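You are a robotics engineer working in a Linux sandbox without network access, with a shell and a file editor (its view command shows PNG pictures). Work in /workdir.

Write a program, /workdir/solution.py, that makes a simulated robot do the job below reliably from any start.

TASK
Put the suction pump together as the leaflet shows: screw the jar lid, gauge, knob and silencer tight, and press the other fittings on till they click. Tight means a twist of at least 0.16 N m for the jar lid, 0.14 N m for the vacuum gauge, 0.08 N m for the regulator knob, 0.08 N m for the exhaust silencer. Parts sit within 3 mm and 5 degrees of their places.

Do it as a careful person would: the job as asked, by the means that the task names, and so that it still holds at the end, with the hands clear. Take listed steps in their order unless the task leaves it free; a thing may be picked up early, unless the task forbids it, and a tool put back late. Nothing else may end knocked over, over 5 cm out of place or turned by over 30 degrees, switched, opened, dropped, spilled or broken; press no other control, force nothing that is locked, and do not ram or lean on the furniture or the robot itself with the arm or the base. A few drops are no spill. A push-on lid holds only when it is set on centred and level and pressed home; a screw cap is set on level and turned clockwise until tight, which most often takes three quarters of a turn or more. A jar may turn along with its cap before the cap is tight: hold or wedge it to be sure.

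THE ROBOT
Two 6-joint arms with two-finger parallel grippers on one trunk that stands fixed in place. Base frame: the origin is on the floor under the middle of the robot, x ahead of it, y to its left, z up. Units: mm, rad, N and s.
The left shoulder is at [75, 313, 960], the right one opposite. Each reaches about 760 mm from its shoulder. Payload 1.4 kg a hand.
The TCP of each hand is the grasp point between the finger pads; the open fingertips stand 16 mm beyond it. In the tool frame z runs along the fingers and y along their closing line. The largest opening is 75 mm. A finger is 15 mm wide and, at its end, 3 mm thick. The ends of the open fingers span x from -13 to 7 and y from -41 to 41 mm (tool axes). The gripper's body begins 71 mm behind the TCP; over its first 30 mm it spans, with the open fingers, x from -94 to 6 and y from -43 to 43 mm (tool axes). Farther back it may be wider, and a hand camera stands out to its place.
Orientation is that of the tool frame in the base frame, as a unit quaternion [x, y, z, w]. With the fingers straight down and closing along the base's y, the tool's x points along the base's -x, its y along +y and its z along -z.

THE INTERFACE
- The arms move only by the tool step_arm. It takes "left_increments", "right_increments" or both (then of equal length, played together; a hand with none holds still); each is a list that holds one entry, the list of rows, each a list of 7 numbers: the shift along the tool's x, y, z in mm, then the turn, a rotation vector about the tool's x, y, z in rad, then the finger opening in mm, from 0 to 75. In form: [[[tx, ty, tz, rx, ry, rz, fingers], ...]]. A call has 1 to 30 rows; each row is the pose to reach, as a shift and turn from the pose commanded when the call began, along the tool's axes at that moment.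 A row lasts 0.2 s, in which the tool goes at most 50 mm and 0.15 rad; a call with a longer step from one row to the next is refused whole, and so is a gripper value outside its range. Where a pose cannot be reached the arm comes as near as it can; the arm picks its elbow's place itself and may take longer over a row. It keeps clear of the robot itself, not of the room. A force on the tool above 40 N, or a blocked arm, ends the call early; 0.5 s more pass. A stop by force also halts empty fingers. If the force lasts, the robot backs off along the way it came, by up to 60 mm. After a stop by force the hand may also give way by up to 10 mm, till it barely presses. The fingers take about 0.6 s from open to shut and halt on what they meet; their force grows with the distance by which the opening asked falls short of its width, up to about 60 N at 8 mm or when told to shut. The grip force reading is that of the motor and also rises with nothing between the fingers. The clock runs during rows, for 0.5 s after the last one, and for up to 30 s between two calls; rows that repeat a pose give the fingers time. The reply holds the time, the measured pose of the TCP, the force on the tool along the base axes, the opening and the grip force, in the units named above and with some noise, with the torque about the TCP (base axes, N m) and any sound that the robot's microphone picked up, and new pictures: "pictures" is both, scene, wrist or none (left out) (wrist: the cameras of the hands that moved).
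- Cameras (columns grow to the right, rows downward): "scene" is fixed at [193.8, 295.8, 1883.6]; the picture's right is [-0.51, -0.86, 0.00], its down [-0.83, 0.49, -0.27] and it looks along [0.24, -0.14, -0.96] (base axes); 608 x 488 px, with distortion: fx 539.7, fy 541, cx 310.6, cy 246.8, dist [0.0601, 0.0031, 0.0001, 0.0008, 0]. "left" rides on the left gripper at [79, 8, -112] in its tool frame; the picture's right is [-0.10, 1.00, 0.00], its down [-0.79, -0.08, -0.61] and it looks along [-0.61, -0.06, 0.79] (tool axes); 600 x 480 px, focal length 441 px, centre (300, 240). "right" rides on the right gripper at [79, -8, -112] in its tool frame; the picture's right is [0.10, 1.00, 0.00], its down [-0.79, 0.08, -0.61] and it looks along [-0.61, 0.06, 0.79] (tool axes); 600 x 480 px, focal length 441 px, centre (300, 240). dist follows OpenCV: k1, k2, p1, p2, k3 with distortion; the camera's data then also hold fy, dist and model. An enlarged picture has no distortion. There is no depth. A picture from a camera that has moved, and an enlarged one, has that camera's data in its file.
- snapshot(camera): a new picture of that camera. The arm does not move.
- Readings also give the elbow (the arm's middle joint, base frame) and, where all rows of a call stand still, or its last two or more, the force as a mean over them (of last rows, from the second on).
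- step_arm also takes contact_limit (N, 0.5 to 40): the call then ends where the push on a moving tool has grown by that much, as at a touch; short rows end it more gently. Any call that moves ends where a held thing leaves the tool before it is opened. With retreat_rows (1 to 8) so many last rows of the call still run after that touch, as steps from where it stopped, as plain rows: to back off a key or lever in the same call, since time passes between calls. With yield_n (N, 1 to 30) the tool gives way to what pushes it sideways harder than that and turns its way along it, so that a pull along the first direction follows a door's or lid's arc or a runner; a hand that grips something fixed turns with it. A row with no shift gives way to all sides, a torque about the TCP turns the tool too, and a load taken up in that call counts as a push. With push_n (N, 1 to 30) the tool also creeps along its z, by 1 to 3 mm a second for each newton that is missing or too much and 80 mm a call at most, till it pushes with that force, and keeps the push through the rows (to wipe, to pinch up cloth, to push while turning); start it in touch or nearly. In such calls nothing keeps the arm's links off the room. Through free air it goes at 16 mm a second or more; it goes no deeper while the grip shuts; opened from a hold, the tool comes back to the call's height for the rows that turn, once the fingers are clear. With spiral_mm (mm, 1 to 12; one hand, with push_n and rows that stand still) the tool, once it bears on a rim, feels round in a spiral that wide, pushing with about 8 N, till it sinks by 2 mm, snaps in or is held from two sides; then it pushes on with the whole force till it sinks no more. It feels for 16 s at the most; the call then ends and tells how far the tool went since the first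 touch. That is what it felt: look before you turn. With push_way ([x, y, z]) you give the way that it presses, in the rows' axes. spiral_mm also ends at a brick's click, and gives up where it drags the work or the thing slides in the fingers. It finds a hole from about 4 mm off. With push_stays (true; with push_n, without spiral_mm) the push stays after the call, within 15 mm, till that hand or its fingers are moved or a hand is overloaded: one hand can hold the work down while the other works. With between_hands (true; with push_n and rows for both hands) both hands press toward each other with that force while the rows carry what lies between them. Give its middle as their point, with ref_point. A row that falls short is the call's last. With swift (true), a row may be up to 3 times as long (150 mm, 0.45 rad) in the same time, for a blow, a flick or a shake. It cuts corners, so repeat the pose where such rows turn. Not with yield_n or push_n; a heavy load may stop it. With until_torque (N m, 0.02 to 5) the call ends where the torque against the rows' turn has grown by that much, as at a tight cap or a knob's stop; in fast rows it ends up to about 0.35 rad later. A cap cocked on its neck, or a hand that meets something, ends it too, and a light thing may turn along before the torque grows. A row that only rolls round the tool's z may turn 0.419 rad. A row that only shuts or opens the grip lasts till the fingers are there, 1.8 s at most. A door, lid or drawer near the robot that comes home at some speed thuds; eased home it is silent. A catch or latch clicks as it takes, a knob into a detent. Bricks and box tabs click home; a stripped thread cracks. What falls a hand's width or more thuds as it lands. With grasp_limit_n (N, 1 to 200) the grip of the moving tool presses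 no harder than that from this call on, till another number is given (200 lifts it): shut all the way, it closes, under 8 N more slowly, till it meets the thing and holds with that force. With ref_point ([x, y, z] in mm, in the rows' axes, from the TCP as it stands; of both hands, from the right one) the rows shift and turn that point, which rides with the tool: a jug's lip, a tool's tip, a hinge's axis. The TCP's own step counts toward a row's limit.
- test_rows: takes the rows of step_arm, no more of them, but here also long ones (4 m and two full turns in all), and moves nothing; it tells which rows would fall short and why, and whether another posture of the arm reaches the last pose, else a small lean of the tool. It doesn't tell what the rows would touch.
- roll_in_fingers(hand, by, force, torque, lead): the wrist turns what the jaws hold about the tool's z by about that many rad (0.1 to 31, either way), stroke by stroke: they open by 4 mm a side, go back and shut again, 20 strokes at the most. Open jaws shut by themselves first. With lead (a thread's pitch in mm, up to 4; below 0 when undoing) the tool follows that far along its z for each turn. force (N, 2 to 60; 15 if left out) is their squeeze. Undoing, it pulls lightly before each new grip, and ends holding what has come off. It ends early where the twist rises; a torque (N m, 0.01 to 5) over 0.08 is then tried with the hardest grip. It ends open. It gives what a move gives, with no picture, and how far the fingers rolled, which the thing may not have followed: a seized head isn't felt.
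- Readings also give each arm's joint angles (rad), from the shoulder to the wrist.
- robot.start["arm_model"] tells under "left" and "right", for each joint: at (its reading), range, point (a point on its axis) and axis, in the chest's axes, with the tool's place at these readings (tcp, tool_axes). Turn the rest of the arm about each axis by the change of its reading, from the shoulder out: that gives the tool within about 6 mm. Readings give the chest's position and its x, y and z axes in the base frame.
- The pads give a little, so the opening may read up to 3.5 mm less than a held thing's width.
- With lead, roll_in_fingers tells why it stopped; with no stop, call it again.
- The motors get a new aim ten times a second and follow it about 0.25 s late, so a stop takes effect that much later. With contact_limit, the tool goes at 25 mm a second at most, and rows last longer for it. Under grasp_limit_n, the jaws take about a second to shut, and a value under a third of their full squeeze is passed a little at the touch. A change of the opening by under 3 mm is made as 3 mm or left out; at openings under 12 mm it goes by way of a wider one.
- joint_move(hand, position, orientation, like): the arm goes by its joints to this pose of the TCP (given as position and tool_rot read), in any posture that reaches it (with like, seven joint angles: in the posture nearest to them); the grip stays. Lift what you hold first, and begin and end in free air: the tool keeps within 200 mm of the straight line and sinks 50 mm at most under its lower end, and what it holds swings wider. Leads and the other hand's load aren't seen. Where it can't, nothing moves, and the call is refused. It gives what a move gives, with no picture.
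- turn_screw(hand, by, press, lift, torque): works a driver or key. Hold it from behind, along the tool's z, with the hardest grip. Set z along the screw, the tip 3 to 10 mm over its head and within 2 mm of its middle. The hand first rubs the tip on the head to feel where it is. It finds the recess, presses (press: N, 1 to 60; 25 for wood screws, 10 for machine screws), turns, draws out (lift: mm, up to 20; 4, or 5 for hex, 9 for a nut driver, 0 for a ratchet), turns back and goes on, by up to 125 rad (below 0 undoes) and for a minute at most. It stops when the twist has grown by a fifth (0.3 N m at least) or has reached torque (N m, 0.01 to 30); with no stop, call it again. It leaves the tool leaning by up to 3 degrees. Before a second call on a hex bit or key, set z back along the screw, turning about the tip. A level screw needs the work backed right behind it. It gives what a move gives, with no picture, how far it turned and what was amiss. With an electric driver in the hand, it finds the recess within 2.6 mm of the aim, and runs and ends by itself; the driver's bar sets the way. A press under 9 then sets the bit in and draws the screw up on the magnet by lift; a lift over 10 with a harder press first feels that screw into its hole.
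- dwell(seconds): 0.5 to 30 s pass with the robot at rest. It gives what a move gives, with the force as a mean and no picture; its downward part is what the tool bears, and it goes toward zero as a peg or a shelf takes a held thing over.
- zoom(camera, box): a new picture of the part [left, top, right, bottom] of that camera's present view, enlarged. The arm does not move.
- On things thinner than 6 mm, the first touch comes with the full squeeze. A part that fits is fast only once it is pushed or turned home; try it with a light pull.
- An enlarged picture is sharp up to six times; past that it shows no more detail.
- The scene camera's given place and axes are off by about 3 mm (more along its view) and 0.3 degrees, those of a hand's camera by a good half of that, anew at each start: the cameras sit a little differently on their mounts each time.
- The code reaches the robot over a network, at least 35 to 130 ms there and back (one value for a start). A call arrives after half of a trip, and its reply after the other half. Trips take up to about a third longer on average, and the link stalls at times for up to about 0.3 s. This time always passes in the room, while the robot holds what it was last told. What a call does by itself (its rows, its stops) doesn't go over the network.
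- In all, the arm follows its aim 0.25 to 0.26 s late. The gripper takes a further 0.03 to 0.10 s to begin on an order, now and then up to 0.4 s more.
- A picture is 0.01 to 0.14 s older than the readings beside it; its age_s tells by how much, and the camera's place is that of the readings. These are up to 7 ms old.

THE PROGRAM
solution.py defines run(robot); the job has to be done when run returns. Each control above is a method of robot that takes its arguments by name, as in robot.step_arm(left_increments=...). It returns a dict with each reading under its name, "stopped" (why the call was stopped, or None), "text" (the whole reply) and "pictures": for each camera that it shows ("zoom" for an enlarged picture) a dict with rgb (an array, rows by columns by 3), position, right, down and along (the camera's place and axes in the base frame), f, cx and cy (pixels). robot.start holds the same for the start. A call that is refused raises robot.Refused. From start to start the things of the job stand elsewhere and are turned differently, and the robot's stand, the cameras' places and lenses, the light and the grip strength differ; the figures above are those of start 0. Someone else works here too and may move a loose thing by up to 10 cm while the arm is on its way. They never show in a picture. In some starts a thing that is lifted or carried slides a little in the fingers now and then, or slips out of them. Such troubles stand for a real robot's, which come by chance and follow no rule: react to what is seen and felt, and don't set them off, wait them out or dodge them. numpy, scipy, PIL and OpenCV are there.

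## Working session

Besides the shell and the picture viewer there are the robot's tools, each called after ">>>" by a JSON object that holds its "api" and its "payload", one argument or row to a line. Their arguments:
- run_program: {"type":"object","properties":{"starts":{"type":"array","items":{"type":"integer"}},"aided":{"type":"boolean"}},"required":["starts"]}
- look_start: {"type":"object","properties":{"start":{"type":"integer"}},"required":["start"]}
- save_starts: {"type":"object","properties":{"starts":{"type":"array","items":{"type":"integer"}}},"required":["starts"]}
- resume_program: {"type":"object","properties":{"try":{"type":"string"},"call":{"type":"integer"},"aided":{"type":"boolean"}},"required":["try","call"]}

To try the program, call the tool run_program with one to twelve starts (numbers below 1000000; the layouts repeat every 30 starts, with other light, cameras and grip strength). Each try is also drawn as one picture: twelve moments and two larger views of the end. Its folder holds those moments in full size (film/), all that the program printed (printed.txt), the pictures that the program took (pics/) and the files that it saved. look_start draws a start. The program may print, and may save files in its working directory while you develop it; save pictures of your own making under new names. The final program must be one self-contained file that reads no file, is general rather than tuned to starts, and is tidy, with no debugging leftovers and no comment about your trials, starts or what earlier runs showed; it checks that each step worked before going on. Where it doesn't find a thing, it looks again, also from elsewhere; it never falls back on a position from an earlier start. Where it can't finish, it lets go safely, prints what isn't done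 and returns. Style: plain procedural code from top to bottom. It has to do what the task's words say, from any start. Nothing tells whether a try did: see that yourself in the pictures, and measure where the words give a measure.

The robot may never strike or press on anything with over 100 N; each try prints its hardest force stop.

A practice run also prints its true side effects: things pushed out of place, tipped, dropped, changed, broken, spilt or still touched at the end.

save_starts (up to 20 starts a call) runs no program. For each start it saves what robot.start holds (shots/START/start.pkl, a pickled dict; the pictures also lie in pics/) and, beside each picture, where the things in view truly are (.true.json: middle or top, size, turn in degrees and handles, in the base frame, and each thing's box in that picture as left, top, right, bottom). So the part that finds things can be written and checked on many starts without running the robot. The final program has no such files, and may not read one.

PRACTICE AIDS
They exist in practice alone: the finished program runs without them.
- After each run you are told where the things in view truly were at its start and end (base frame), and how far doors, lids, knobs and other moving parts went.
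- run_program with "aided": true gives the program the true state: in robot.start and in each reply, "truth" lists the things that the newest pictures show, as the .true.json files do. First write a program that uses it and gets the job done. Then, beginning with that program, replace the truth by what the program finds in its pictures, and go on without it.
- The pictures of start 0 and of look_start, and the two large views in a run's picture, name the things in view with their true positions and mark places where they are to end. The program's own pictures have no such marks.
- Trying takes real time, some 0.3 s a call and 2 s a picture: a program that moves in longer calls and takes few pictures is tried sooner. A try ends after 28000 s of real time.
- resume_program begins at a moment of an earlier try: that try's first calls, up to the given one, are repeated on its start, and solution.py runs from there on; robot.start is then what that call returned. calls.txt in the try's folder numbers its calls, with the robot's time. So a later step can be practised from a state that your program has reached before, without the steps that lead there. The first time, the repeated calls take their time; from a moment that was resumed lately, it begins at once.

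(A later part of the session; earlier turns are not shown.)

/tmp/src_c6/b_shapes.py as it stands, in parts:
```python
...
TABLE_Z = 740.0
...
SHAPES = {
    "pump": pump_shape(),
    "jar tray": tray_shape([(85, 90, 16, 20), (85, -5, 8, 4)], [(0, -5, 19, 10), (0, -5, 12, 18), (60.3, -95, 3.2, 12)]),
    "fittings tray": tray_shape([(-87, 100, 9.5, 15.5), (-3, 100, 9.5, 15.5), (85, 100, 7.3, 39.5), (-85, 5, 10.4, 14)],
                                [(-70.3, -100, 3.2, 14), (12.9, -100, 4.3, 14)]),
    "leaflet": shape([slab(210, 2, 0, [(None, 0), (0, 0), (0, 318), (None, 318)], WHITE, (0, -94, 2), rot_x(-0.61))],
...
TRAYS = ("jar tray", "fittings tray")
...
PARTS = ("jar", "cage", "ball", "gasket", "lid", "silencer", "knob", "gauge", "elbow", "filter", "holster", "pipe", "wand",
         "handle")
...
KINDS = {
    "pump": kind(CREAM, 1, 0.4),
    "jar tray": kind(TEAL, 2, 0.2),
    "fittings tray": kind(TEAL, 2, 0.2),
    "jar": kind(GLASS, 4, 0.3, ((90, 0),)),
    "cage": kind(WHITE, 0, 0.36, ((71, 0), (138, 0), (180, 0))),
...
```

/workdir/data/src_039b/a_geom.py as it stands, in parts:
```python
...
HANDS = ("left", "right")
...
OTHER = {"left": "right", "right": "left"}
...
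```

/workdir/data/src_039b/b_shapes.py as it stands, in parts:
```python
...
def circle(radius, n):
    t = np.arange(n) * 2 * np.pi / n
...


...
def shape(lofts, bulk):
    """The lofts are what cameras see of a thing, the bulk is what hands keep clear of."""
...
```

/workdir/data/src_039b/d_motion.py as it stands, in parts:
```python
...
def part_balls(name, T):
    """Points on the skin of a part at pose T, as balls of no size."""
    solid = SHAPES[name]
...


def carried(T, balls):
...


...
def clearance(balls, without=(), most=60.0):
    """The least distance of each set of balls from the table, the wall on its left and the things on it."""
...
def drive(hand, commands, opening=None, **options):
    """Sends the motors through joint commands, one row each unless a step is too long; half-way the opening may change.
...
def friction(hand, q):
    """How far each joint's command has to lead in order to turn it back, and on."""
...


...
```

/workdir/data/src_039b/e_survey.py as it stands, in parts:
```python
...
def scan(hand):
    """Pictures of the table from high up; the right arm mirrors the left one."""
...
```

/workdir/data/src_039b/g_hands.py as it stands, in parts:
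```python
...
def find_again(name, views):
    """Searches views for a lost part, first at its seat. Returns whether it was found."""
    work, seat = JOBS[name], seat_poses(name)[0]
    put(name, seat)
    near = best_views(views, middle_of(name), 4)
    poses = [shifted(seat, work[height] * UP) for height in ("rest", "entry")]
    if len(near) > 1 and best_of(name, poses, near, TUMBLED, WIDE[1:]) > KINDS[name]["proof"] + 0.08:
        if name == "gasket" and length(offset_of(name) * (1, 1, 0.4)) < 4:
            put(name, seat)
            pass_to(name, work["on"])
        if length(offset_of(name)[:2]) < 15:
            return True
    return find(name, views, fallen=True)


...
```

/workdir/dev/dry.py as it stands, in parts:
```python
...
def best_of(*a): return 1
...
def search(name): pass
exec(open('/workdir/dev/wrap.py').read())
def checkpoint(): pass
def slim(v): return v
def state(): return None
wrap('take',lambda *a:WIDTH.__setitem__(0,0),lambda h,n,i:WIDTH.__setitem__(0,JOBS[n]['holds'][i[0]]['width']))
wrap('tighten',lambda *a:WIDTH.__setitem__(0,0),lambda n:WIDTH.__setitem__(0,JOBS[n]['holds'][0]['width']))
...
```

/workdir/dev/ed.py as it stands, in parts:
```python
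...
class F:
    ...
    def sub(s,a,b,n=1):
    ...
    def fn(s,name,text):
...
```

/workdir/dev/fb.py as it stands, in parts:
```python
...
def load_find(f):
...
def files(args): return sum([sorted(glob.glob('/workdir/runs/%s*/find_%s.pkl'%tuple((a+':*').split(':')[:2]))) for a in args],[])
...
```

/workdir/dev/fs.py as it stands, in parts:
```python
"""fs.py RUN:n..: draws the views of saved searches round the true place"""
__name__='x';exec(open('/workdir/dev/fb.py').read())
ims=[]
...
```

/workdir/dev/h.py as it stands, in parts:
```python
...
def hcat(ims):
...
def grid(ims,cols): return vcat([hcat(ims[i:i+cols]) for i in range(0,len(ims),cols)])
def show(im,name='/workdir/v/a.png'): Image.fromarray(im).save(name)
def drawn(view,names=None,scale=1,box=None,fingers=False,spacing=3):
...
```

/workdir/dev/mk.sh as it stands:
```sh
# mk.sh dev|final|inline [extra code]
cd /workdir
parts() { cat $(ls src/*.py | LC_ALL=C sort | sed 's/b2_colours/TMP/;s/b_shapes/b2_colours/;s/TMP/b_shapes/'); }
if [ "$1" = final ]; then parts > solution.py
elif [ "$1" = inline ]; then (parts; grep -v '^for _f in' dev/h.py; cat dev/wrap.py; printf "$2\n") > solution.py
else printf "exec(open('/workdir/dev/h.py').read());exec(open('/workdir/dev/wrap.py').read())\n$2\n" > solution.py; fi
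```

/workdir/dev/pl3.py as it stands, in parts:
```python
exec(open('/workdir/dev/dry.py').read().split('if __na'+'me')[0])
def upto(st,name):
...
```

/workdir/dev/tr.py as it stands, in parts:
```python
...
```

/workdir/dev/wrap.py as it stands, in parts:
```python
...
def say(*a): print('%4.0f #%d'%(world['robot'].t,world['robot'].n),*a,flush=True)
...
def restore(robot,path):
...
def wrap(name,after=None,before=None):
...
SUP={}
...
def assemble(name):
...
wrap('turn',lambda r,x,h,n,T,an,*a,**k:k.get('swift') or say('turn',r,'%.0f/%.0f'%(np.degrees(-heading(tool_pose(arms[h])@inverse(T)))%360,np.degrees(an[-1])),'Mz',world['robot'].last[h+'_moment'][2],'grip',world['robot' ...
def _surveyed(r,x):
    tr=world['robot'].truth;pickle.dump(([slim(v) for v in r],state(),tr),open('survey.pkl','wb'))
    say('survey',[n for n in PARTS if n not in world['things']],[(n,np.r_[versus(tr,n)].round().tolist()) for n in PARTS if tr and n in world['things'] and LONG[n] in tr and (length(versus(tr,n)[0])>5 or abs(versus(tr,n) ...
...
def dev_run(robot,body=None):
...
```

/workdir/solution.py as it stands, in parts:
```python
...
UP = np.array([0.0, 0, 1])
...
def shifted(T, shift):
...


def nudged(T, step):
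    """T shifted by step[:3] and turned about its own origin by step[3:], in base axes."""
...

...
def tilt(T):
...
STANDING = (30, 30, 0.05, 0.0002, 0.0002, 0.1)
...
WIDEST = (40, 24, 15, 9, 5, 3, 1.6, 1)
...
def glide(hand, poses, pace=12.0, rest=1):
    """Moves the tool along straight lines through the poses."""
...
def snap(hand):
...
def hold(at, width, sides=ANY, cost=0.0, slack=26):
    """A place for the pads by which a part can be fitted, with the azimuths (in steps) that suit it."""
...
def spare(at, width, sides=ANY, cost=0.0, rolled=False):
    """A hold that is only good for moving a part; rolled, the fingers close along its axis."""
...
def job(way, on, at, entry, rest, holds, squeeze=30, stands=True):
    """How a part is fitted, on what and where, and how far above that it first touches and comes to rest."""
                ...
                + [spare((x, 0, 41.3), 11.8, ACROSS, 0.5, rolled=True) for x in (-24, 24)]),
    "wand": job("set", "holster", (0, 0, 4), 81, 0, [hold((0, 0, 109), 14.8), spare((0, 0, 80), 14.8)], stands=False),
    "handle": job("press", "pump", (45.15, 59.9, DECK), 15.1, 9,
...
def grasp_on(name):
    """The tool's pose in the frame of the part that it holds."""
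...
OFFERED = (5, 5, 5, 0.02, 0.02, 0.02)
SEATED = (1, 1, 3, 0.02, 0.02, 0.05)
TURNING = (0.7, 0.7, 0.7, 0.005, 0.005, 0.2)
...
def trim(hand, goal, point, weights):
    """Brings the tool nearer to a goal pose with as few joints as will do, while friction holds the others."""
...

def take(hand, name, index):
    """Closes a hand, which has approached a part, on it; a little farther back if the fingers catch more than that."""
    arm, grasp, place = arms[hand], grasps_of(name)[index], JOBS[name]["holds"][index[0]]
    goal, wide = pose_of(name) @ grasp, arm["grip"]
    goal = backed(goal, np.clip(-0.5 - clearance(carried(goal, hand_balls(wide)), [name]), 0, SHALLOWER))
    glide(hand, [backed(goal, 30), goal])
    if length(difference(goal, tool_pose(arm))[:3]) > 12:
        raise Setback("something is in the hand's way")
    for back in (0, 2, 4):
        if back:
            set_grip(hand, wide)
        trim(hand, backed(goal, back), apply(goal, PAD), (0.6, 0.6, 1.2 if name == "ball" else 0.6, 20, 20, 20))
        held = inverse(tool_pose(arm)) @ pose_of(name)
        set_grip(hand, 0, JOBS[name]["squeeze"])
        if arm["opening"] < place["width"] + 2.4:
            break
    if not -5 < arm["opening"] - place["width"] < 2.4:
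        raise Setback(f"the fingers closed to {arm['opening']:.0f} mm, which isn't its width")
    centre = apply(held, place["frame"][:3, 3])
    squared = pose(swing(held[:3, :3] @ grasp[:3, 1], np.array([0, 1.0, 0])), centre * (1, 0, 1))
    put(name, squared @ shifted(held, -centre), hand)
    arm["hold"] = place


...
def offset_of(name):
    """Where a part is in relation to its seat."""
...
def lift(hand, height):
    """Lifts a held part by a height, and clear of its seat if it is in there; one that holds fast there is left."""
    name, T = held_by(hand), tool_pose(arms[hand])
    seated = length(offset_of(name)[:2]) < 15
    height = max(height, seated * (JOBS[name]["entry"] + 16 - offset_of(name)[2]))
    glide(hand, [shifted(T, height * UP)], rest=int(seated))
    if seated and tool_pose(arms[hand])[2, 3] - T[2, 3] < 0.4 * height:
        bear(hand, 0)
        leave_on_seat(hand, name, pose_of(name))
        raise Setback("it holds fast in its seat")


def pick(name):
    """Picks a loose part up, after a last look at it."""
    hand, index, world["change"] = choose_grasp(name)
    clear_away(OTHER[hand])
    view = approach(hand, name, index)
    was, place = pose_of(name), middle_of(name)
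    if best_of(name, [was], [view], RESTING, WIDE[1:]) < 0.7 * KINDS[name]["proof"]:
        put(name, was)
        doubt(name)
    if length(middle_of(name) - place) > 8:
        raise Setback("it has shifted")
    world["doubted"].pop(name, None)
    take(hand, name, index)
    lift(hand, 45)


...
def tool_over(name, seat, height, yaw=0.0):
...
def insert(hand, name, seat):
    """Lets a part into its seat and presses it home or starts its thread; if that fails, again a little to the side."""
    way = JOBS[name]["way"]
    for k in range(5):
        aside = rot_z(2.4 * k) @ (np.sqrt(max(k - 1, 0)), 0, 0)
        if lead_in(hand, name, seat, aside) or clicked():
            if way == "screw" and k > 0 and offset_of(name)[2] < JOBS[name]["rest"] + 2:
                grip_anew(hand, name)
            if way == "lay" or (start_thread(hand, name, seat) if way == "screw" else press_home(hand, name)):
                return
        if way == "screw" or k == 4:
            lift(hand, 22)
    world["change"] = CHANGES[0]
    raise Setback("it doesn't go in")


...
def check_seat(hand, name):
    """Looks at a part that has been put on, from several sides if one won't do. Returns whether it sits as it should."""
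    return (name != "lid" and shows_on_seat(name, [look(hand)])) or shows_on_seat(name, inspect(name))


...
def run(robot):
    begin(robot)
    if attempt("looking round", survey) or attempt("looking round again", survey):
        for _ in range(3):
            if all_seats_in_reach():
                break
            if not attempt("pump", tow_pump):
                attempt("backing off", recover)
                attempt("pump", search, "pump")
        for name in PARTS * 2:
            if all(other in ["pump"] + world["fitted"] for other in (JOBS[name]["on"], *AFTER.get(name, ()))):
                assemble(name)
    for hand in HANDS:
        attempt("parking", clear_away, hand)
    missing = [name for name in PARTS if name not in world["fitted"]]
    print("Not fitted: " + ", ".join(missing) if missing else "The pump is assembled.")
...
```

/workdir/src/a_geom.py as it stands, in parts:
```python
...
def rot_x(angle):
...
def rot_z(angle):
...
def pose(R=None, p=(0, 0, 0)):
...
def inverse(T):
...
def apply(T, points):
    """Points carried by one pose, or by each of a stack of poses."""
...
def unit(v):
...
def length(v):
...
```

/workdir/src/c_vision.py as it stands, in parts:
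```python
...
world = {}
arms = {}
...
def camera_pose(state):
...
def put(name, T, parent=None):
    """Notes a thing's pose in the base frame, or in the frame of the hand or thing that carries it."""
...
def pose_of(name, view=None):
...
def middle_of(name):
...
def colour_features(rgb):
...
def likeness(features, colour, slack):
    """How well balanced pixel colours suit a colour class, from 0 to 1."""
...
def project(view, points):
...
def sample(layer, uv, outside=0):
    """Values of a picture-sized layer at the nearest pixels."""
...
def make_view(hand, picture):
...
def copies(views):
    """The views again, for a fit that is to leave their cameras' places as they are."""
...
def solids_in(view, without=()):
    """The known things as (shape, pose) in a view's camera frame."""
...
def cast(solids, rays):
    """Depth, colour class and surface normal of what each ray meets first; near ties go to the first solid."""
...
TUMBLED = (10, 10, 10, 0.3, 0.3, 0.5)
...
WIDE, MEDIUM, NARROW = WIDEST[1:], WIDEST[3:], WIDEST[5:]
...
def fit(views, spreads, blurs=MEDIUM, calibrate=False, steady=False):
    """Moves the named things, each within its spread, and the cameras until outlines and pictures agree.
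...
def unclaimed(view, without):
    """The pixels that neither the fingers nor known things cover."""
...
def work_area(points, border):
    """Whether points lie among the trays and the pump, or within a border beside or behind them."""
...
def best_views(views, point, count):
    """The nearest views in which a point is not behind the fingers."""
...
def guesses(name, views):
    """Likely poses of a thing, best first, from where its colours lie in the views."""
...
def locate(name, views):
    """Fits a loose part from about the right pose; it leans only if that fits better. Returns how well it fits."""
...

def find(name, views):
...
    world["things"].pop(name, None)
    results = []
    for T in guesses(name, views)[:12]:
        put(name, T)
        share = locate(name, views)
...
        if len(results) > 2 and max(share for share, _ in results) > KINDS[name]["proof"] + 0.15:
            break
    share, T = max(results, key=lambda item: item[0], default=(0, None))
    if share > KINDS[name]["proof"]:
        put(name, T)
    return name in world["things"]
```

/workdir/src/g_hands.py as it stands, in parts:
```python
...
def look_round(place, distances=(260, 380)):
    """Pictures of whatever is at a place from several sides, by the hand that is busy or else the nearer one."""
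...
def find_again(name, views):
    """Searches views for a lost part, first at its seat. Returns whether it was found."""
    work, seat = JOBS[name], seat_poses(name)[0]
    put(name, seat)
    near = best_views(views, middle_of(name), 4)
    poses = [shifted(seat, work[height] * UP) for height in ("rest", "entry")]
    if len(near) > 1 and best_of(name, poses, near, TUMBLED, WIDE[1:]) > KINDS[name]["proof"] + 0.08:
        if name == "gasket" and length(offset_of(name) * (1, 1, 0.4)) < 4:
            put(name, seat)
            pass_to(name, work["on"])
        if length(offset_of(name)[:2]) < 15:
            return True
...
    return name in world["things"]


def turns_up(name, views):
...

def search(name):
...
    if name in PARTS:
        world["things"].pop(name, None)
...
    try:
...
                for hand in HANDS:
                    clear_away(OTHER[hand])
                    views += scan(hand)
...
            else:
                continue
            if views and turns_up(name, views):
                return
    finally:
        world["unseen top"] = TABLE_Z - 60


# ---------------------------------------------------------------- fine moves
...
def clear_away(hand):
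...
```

```bash
cd /workdir && cat > src/c2_fallen.py <<'E'

# ---------------------------------------------------------------- searching for what has fallen


def strangeness(view, name):
    """The view, with the depth of known things and with where each colour of a lost part shows instead of theirs."""
    features = colour_features(cv2.GaussianBlur(view["image"], (0, 0), 1.2))
    rows, columns = features.shape[:2]
    uv = np.stack(np.meshgrid(np.arange(1.5, columns, 4), np.arange(1.5, rows, 4)), -1)
    rays = np.c_[(uv.reshape(-1, 2) - view["c"]) / view["f"], np.ones(uv[..., 0].size)]
    depth, known = (np.kron(layer.reshape(uv.shape[:2]), np.ones((4, 4), int))[:rows, :columns]
                    for layer in cast(solids_in(view), rays)[:2])
    usual = np.max([likeness(features, colour, 0.008) * cv2.dilate(np.uint8(known == colour), np.ones((5, 5)))
                    for colour in np.unique(known)], 0)
    printed = (known == WHITE) & (unclaimed(view, set(world["things"]) - {"leaflet"}) == 0)
    layers = {}
    for colour in set(SHAPES[name]["colour"]):
        own = likeness(features, colour, 0.008)
        layers[colour] = (own / (own + usual + 0.2) - 0.42) * (view["clear"] & ~printed)
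    return {**view, "strange": layers, "depth": depth.astype(np.float32)}


def showing(view, layer, points):
    """The values of a layer for points in the camera frame; 0 for those behind known things."""
    uv = project(view, points)
    return sample(layer, uv) * (points[..., 2] < sample(view["depth"], uv) + 3)


def open_views(views, point, radius):
    """The nearest views in which a good share of what is round a point is not hidden."""
    around = point + 0.5 * radius * np.vstack([np.eye(3), -np.eye(3)[:2], np.zeros(3)])
    seen = [(view, apply(inverse(camera_pose(view)), around)) for view in views]
    seen = [(view, length(inside[-1]) / share) for view, inside in seen
            for share in [showing(view, view["clear"], inside).mean()] if share > 0.3]
    return [view for view, _ in sorted(seen, key=lambda item: item[1])[:4]]


def strange_spots(name, views):
    """The points in the room at which the views agree best on a lost part's colours."""
    radius = SHAPES[name]["radius"]
    cells = np.stack(np.meshgrid(np.arange(130, 900, 6), np.arange(-620, 760, 6), TABLE_Z + np.arange(4, 220, 6)), -1)
    inside = work_area(cells[:, :, 0], 130)
    points, total, count = cells[inside].reshape(-1, 3), 0, 0
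    for view in views:
        layer = np.max([view["strange"][colour] for colour in KINDS[name]["colours"]], 0)
        vote = showing(view, layer, apply(inverse(camera_pose(view)), points))
        total, count = total + vote, count + (vote != 0)
    votes = np.zeros(cells.shape[:3])
    votes[inside] = ((total - 0.3) / (count + 1)).reshape(-1, cells.shape[2])
    votes = gaussian_filter(np.maximum(votes + 0.1, 0) ** 2, 0.5 + radius / 80)
    points, spots = cells.reshape(-1, 3)[np.argsort(-votes, axis=None)[:20000]], []
    gaps = clearance(np.c_[points, np.zeros(len(points))][:, None], most=200)
    points = points[(gaps > 0) & (gaps < 2 * radius)]
    while len(points) and len(spots) < 8:
        spots.append(points[0])
        points = points[np.linalg.norm(points - points[0], axis=1) > radius + 10]
    return spots


def skin_of(name, count=120):
    """Points spread evenly over a part's skin and counted from its middle, with their normals and colours."""
    solid = SHAPES[name]
    a, b, c, d = np.swapaxes(solid["quads"], 0, 1)
    areas = np.cumsum(np.linalg.norm(np.cross(c - a, d - b), axis=1))
    faces = np.searchsorted(areas, (np.arange(count) + 0.5) / count * areas[-1])
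    u, v = world["random"].uniform(size=(2, count, 1))
    points = (1 - v) * ((1 - u) * a[faces] + u * b[faces]) + v * ((1 - u) * d[faces] + u * c[faces])
    return points - solid["middle"], solid["normals"][faces], solid["colour"][faces]


def resemblance(skin, poses, views):
    """For each pose of a skin, how well its colours show; less if it would sink into things or float over them."""
    points, normals, colours = skin
    total = 0
    for view in views:
        T = inverse(camera_pose(view)) @ poses
        inside = apply(T, points)
        facing = np.maximum(-(unit(inside) * (normals @ np.swapaxes(T[:, :3, :3], 1, 2))).sum(-1), 0)
        for colour, layer in view["strange"].items():
            total += (showing(view, layer, inside[:, colours == colour]) * facing[:, colours == colour]).sum(1)
    gaps = clearance(carried(poses, np.c_[points, np.zeros(len(points))][::3]), most=20)
    return 4 * total / len(points) / (len(views) + 1) - 0.01 * np.maximum(np.abs(gaps - 3) - 5, 0)


def poses_at(name, spot, views, count=16, brood=30):
    """A few unlike poses in which a part may lie at a spot: the best of many random ones, bred on by ever smaller steps."""
    random, solid, skin = world["random"], SHAPES[name], skin_of(name)
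    R = Rotation.from_quat(random.normal(size=(2400, 4))).as_matrix()
    inward = random.choice(skin[0], len(R)) * random.uniform(0.5, 1, (len(R), 1))
    poses = pose(R, spot - (R @ inward[..., None])[..., 0])
    poses = poses[np.argsort(-resemblance(skin, poses, views))[:count]]
    for scale in np.geomspace(1, 0.15, 10):
        steps = scale * random.normal(size=(count, brood, 6)) * np.linspace(0, 1, brood)[:, None]
        R = Rotation.from_rotvec(0.5 * steps[..., 3:].reshape(-1, 3)).as_matrix().reshape(count, brood, 3, 3)
        trials = pose(R @ poses[:, None, :3, :3], poses[:, None, :3, 3] + steps[..., :3] * (4 + solid["radius"] / 5))
        scores = resemblance(skin, trials.reshape(-1, 4, 4), views).reshape(count, brood)
        poses, scores = trials[np.arange(count), scores.argmax(1)], scores.max(1)
    kept = []
    for k in np.argsort(-scores):
        if scores[k] > 0.03 and all(length(poses[k][:3, 2] - other[:3, 2]) > 0.4 for other in kept):
            kept.append(poses[k])
    return [T @ pose(None, -solid["middle"]) for T in kept[:3]]


def tumbled_fit(name, T, views):
    """Fits a part that may lie anyhow from pose T. Returns its merit, how well it fits, in how many views, and its pose."""
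    put(name, T)
    near = open_views(views, middle_of(name), SHAPES[name]["radius"])
    share, count = fit(copies(near), {name: TUMBLED}, WIDE[1:], steady=True)[name]
    T = world["things"].pop(name)["pose"]
    sunk = max(-4 - clearance(part_balls(name, T)), 0)
    share = share * count / (count + 10) - 0.015 * sunk
    return {"merit": share - 0.3 / max(len(near), 1) ** 2, "share": share, "count": count, "views": len(near), "pose": T}


def find_fallen(name, views):
    """Searches views for a part that may lie anyhow. Notes where it is, or else where a closer look is worth while."""
    poses = [world["things"].pop(name)["pose"]] if find(name, views) else []
    views, solid = [strangeness(view, name) for view in views], SHAPES[name]
    for spot in strange_spots(name, views):
        poses += poses_at(name, spot, open_views(views, spot, solid["radius"]))
    if not poses:
        return
    best = max((tumbled_fit(name, T, views) for T in poses), key=lambda trial: trial["merit"])
    turns = [rot_z(spin) @ rot_x(flip) for spin in np.arange(0, KINDS[name]["period"] or 1, np.pi / 2) for flip in (0, np.pi)]
    trials = [tumbled_fit(name, best["pose"] @ pose(R, solid["middle"] - R @ solid["middle"]), views) for R in turns]
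    world["trials"] = trials
    best = max([best] + trials, key=lambda trial: trial["merit"])
    if best["views"] > 2 and best["share"] > 0.28:
        put(name, best["pose"])
    elif best["share"] > 0.22:
        world["lost"][name] = apply(best["pose"], solid["middle"])
    world["best"] = best
E
python - <<'E'
exec(open('/workdir/dev/ed.py').read())
with F('c') as f:
    f.fn('find','''
def find(name, views):
    """Searches the views for a loose part that stands or lies flat, and notes where it is. Returns whether it was found."""
    world["things"].pop(name, None)
    results = []
    for T in guesses(name, views)[:12]:
        put(name, T)
        share = locate(name, views)
        T = world["things"].pop(name)["pose"]
        if clearance(np.c_[[apply(T, SHAPES[name]["middle"])], 0], TRAYS) > 5:
            results.append((share, T))
        if len(results) > 2 and max(share for share, _ in results) > KINDS[name]["proof"] + 0.15:
            break
    share, T = max(results, key=lambda item: item[0], default=(0, None))
    if share > KINDS[name]["proof"]:
        put(name, T)
    return name in world["things"]
''')
with F('g') as f:
    f.sub('''    return find(name, views, fallen=True)''','''    find_fallen(name, views)
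    return name in world["things"]''')
    f.fn('search','''
def search(name):
    """Looks for a thing round the place where it was last and then all over the table, each time also round a likely spot."""
    if name in PARTS:
        world["things"].pop(name, None)
    views, world["unseen top"] = [], TABLE_Z + (100 if name in PARTS else 190)
    try:
        for where in ("last place", "likely spot", "everywhere", "likely spot"):
            if where == "everywhere":
                for hand in HANDS:
                    clear_away(OTHER[hand])
                    views += scan(hand)
            elif name in world["lost"]:
                views += look_round(world["lost"].pop(name))
            else:
                continue
            if views and turns_up(name, views):
                return
    finally:
        world["unseen top"] = TABLE_Z - 60
''')
E
cat > dev/fg.py <<'E'
"""fg.py [-j k] RUN..: the general search against the true pose"""
__name__='x';exec(open('/workdir/dev/fb.py').read())
def apart(name,A,B):
    s=SHAPES[name];t=length(A[:3,2]-B[:3,2])+(length(A[:3,0]-B[:3,0]) if KINDS[name]['period']>6 else 0)
    return length(apply(A,s['middle'])-apply(B,s['middle']))+0.7*s['radius']*t*(name!='ball')
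A=sys.argv[1:];fs=files(A[2:])[int(A[1])::2] if A[0]=='-j' else files(A);ok=0;t0=time.time()
for f in fs:
    name,views,c,tl=load_find(f);world['things'].pop(name,None);world['lost'].pop(name,None);seen=len(best_views(views,c,99));s,Tt=pickle.load(open(f.replace('find_','true_'),'rb'))
    r=find_again(name,views);b=world.get('best');good=r and apart(name,pose_of(name),Tt)<6;ok+=good
    if not good or name=='holster': print(f.split('/')[3][1:].replace('start','')+':'+f.split('_')[-1][:-4],name,'%d %.2f'%(seen,s),'FOUND %.0f'%apart(name,pose_of(name),Tt) if r else 'look %.0f'%length(world['lost'][name]-c) if name in world['lost'] else 'none',*['%.2f/%d/%d(%.0f)'%(t['share'],t['count'],t['views'],apart(name,t['pose'],Tt)) for t in ([b]+world['trials'][:2] if b else [])],flush=True)
print(ok,'of',len(fs),'%.0f s'%(time.time()-t0))
E
export OMP_NUM_THREADS=1 OPENBLAS_NUM_THREADS=1; (python dev/fg.py -j 0 035 036 037 038 039 > /tmp/a0 & python dev/fg.py -j 1 035 036 037 038 039 >/tmp/a1; wait); cat /tmp/a0 /tmp/a1
```

```text
38_32:664 holster 4 0.44 FOUND 0 0.44/315/4(0) 0.43/313/4(0) 0.41/370/4(62)
38_32:744 pipe 1 0.81 look 2 0.68/141/2(6) 0.75/105/1(1) -0.05/95/1(104)
38_32:826 pipe 4 0.54 none
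38_39:1245 holster 4 0.40 FOUND 4 0.39/414/4(4) 0.39/413/4(1) 0.36/475/4(62)
38_39:967 filter 0 0.00 none 0.12/635/3(854) 0.12/547/3(857) 0.10/517/3(874)
39_40:570 holster 0 0.00 none
39_49:624 handle 1 0.16 look 27 0.39/133/2(84) 0.39/125/2(80) 0.32/142/2(81)
25 of 30 216 s
38_32:1033 handle 0 0.00 none 0.15/138/2(1050) 0.08/15/1(1056) 0.06/34/1(1044)
38_32:532 filter 3 0.69 none
38_32:714 pipe 1 0.55 look 4 0.56/112/2(6) 0.56/112/2(6) -0.13/156/2(115)
38_39:1117 holster 3 0.35 FOUND 0 0.35/368/3(0) 0.35/368/3(0) 0.34/351/3(62)
38_39:1262 holster 4 0.39 FOUND 62 0.38/419/4(62) 0.37/417/4(62) 0.37/460/4(1)
38_39:892 filter 4 0.31 none 0.13/693/4(169) 0.13/704/4(171) 0.11/640/4(158)
39_40:560 holster 4 0.47 FOUND 0 0.45/362/4(0) 0.45/362/4(0) 0.42/392/4(62)
24 of 29 226 s
```

```bash
cd /workdir && cat > dev/fe.py <<'E'
"""fe.py RUN:n..: the strangeness layers of saved searches"""
__name__='x';exec(open('/workdir/dev/fb.py').read())
ims=[]
for f in files(sys.argv[1:]):
    name,views,c,tl=load_find(f);world['things'].pop(name,None);V=[strangeness(v,name) for v in views[:4]]
    print(name,c.round(),[(s-c).round().tolist() for s in strange_spots(name,V)])
    ims+=[cv2.resize(drawn(v,[]),(400,320)) for v in V]
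    ims+=[cv2.resize(np.dstack([np.uint8(np.clip(128+280*np.max([v['strange'][k] for k in KINDS[name]['colours']],0),0,255))]*3),(400,320)) for v in V]
show(grid(ims,4))
E
python dev/fe.py 038_start32:826 038_start39:892
```

```text
pipe [477.  96. 791.] [[-17.0, 28.0, 19.0], [361.0, 328.0, 43.0], [355.0, 328.0, -29.0], [283.0, 328.0, -41.0], [277.0, 328.0, 55.0], [-335.0, 334.0, 1.0], [421.0, 328.0, -5.0], [229.0, 334.0, 7.0]]
filter [ 483. -261.  763.] [[-119.0, 85.0, 11.0], [-143.0, 67.0, -7.0], [-107.0, 61.0, -13.0], [7.0, -5.0, 11.0], [-173.0, 91.0, 29.0], [-233.0, 235.0, -19.0], [-233.0, 235.0, 17.0], [-53.0, 907.0, 29.0]]
```

View /workdir/v/a.png

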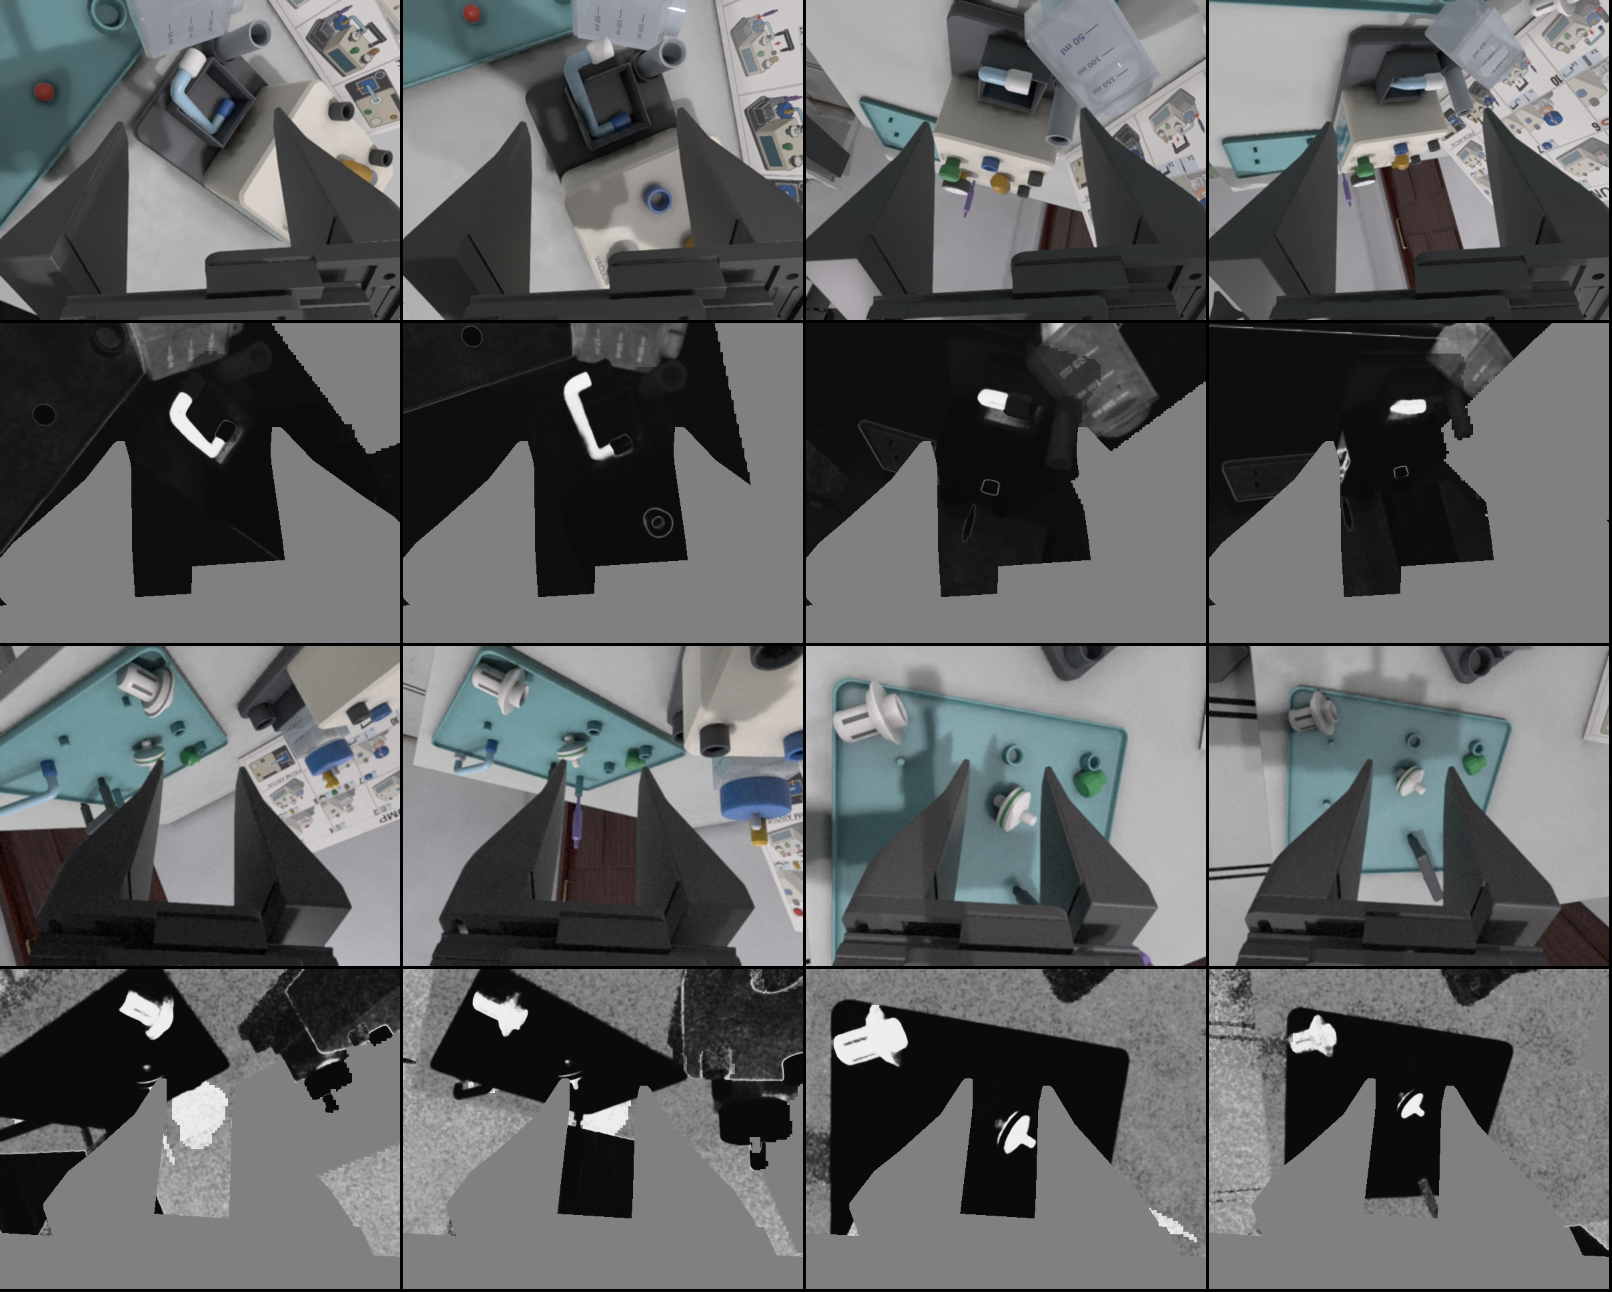

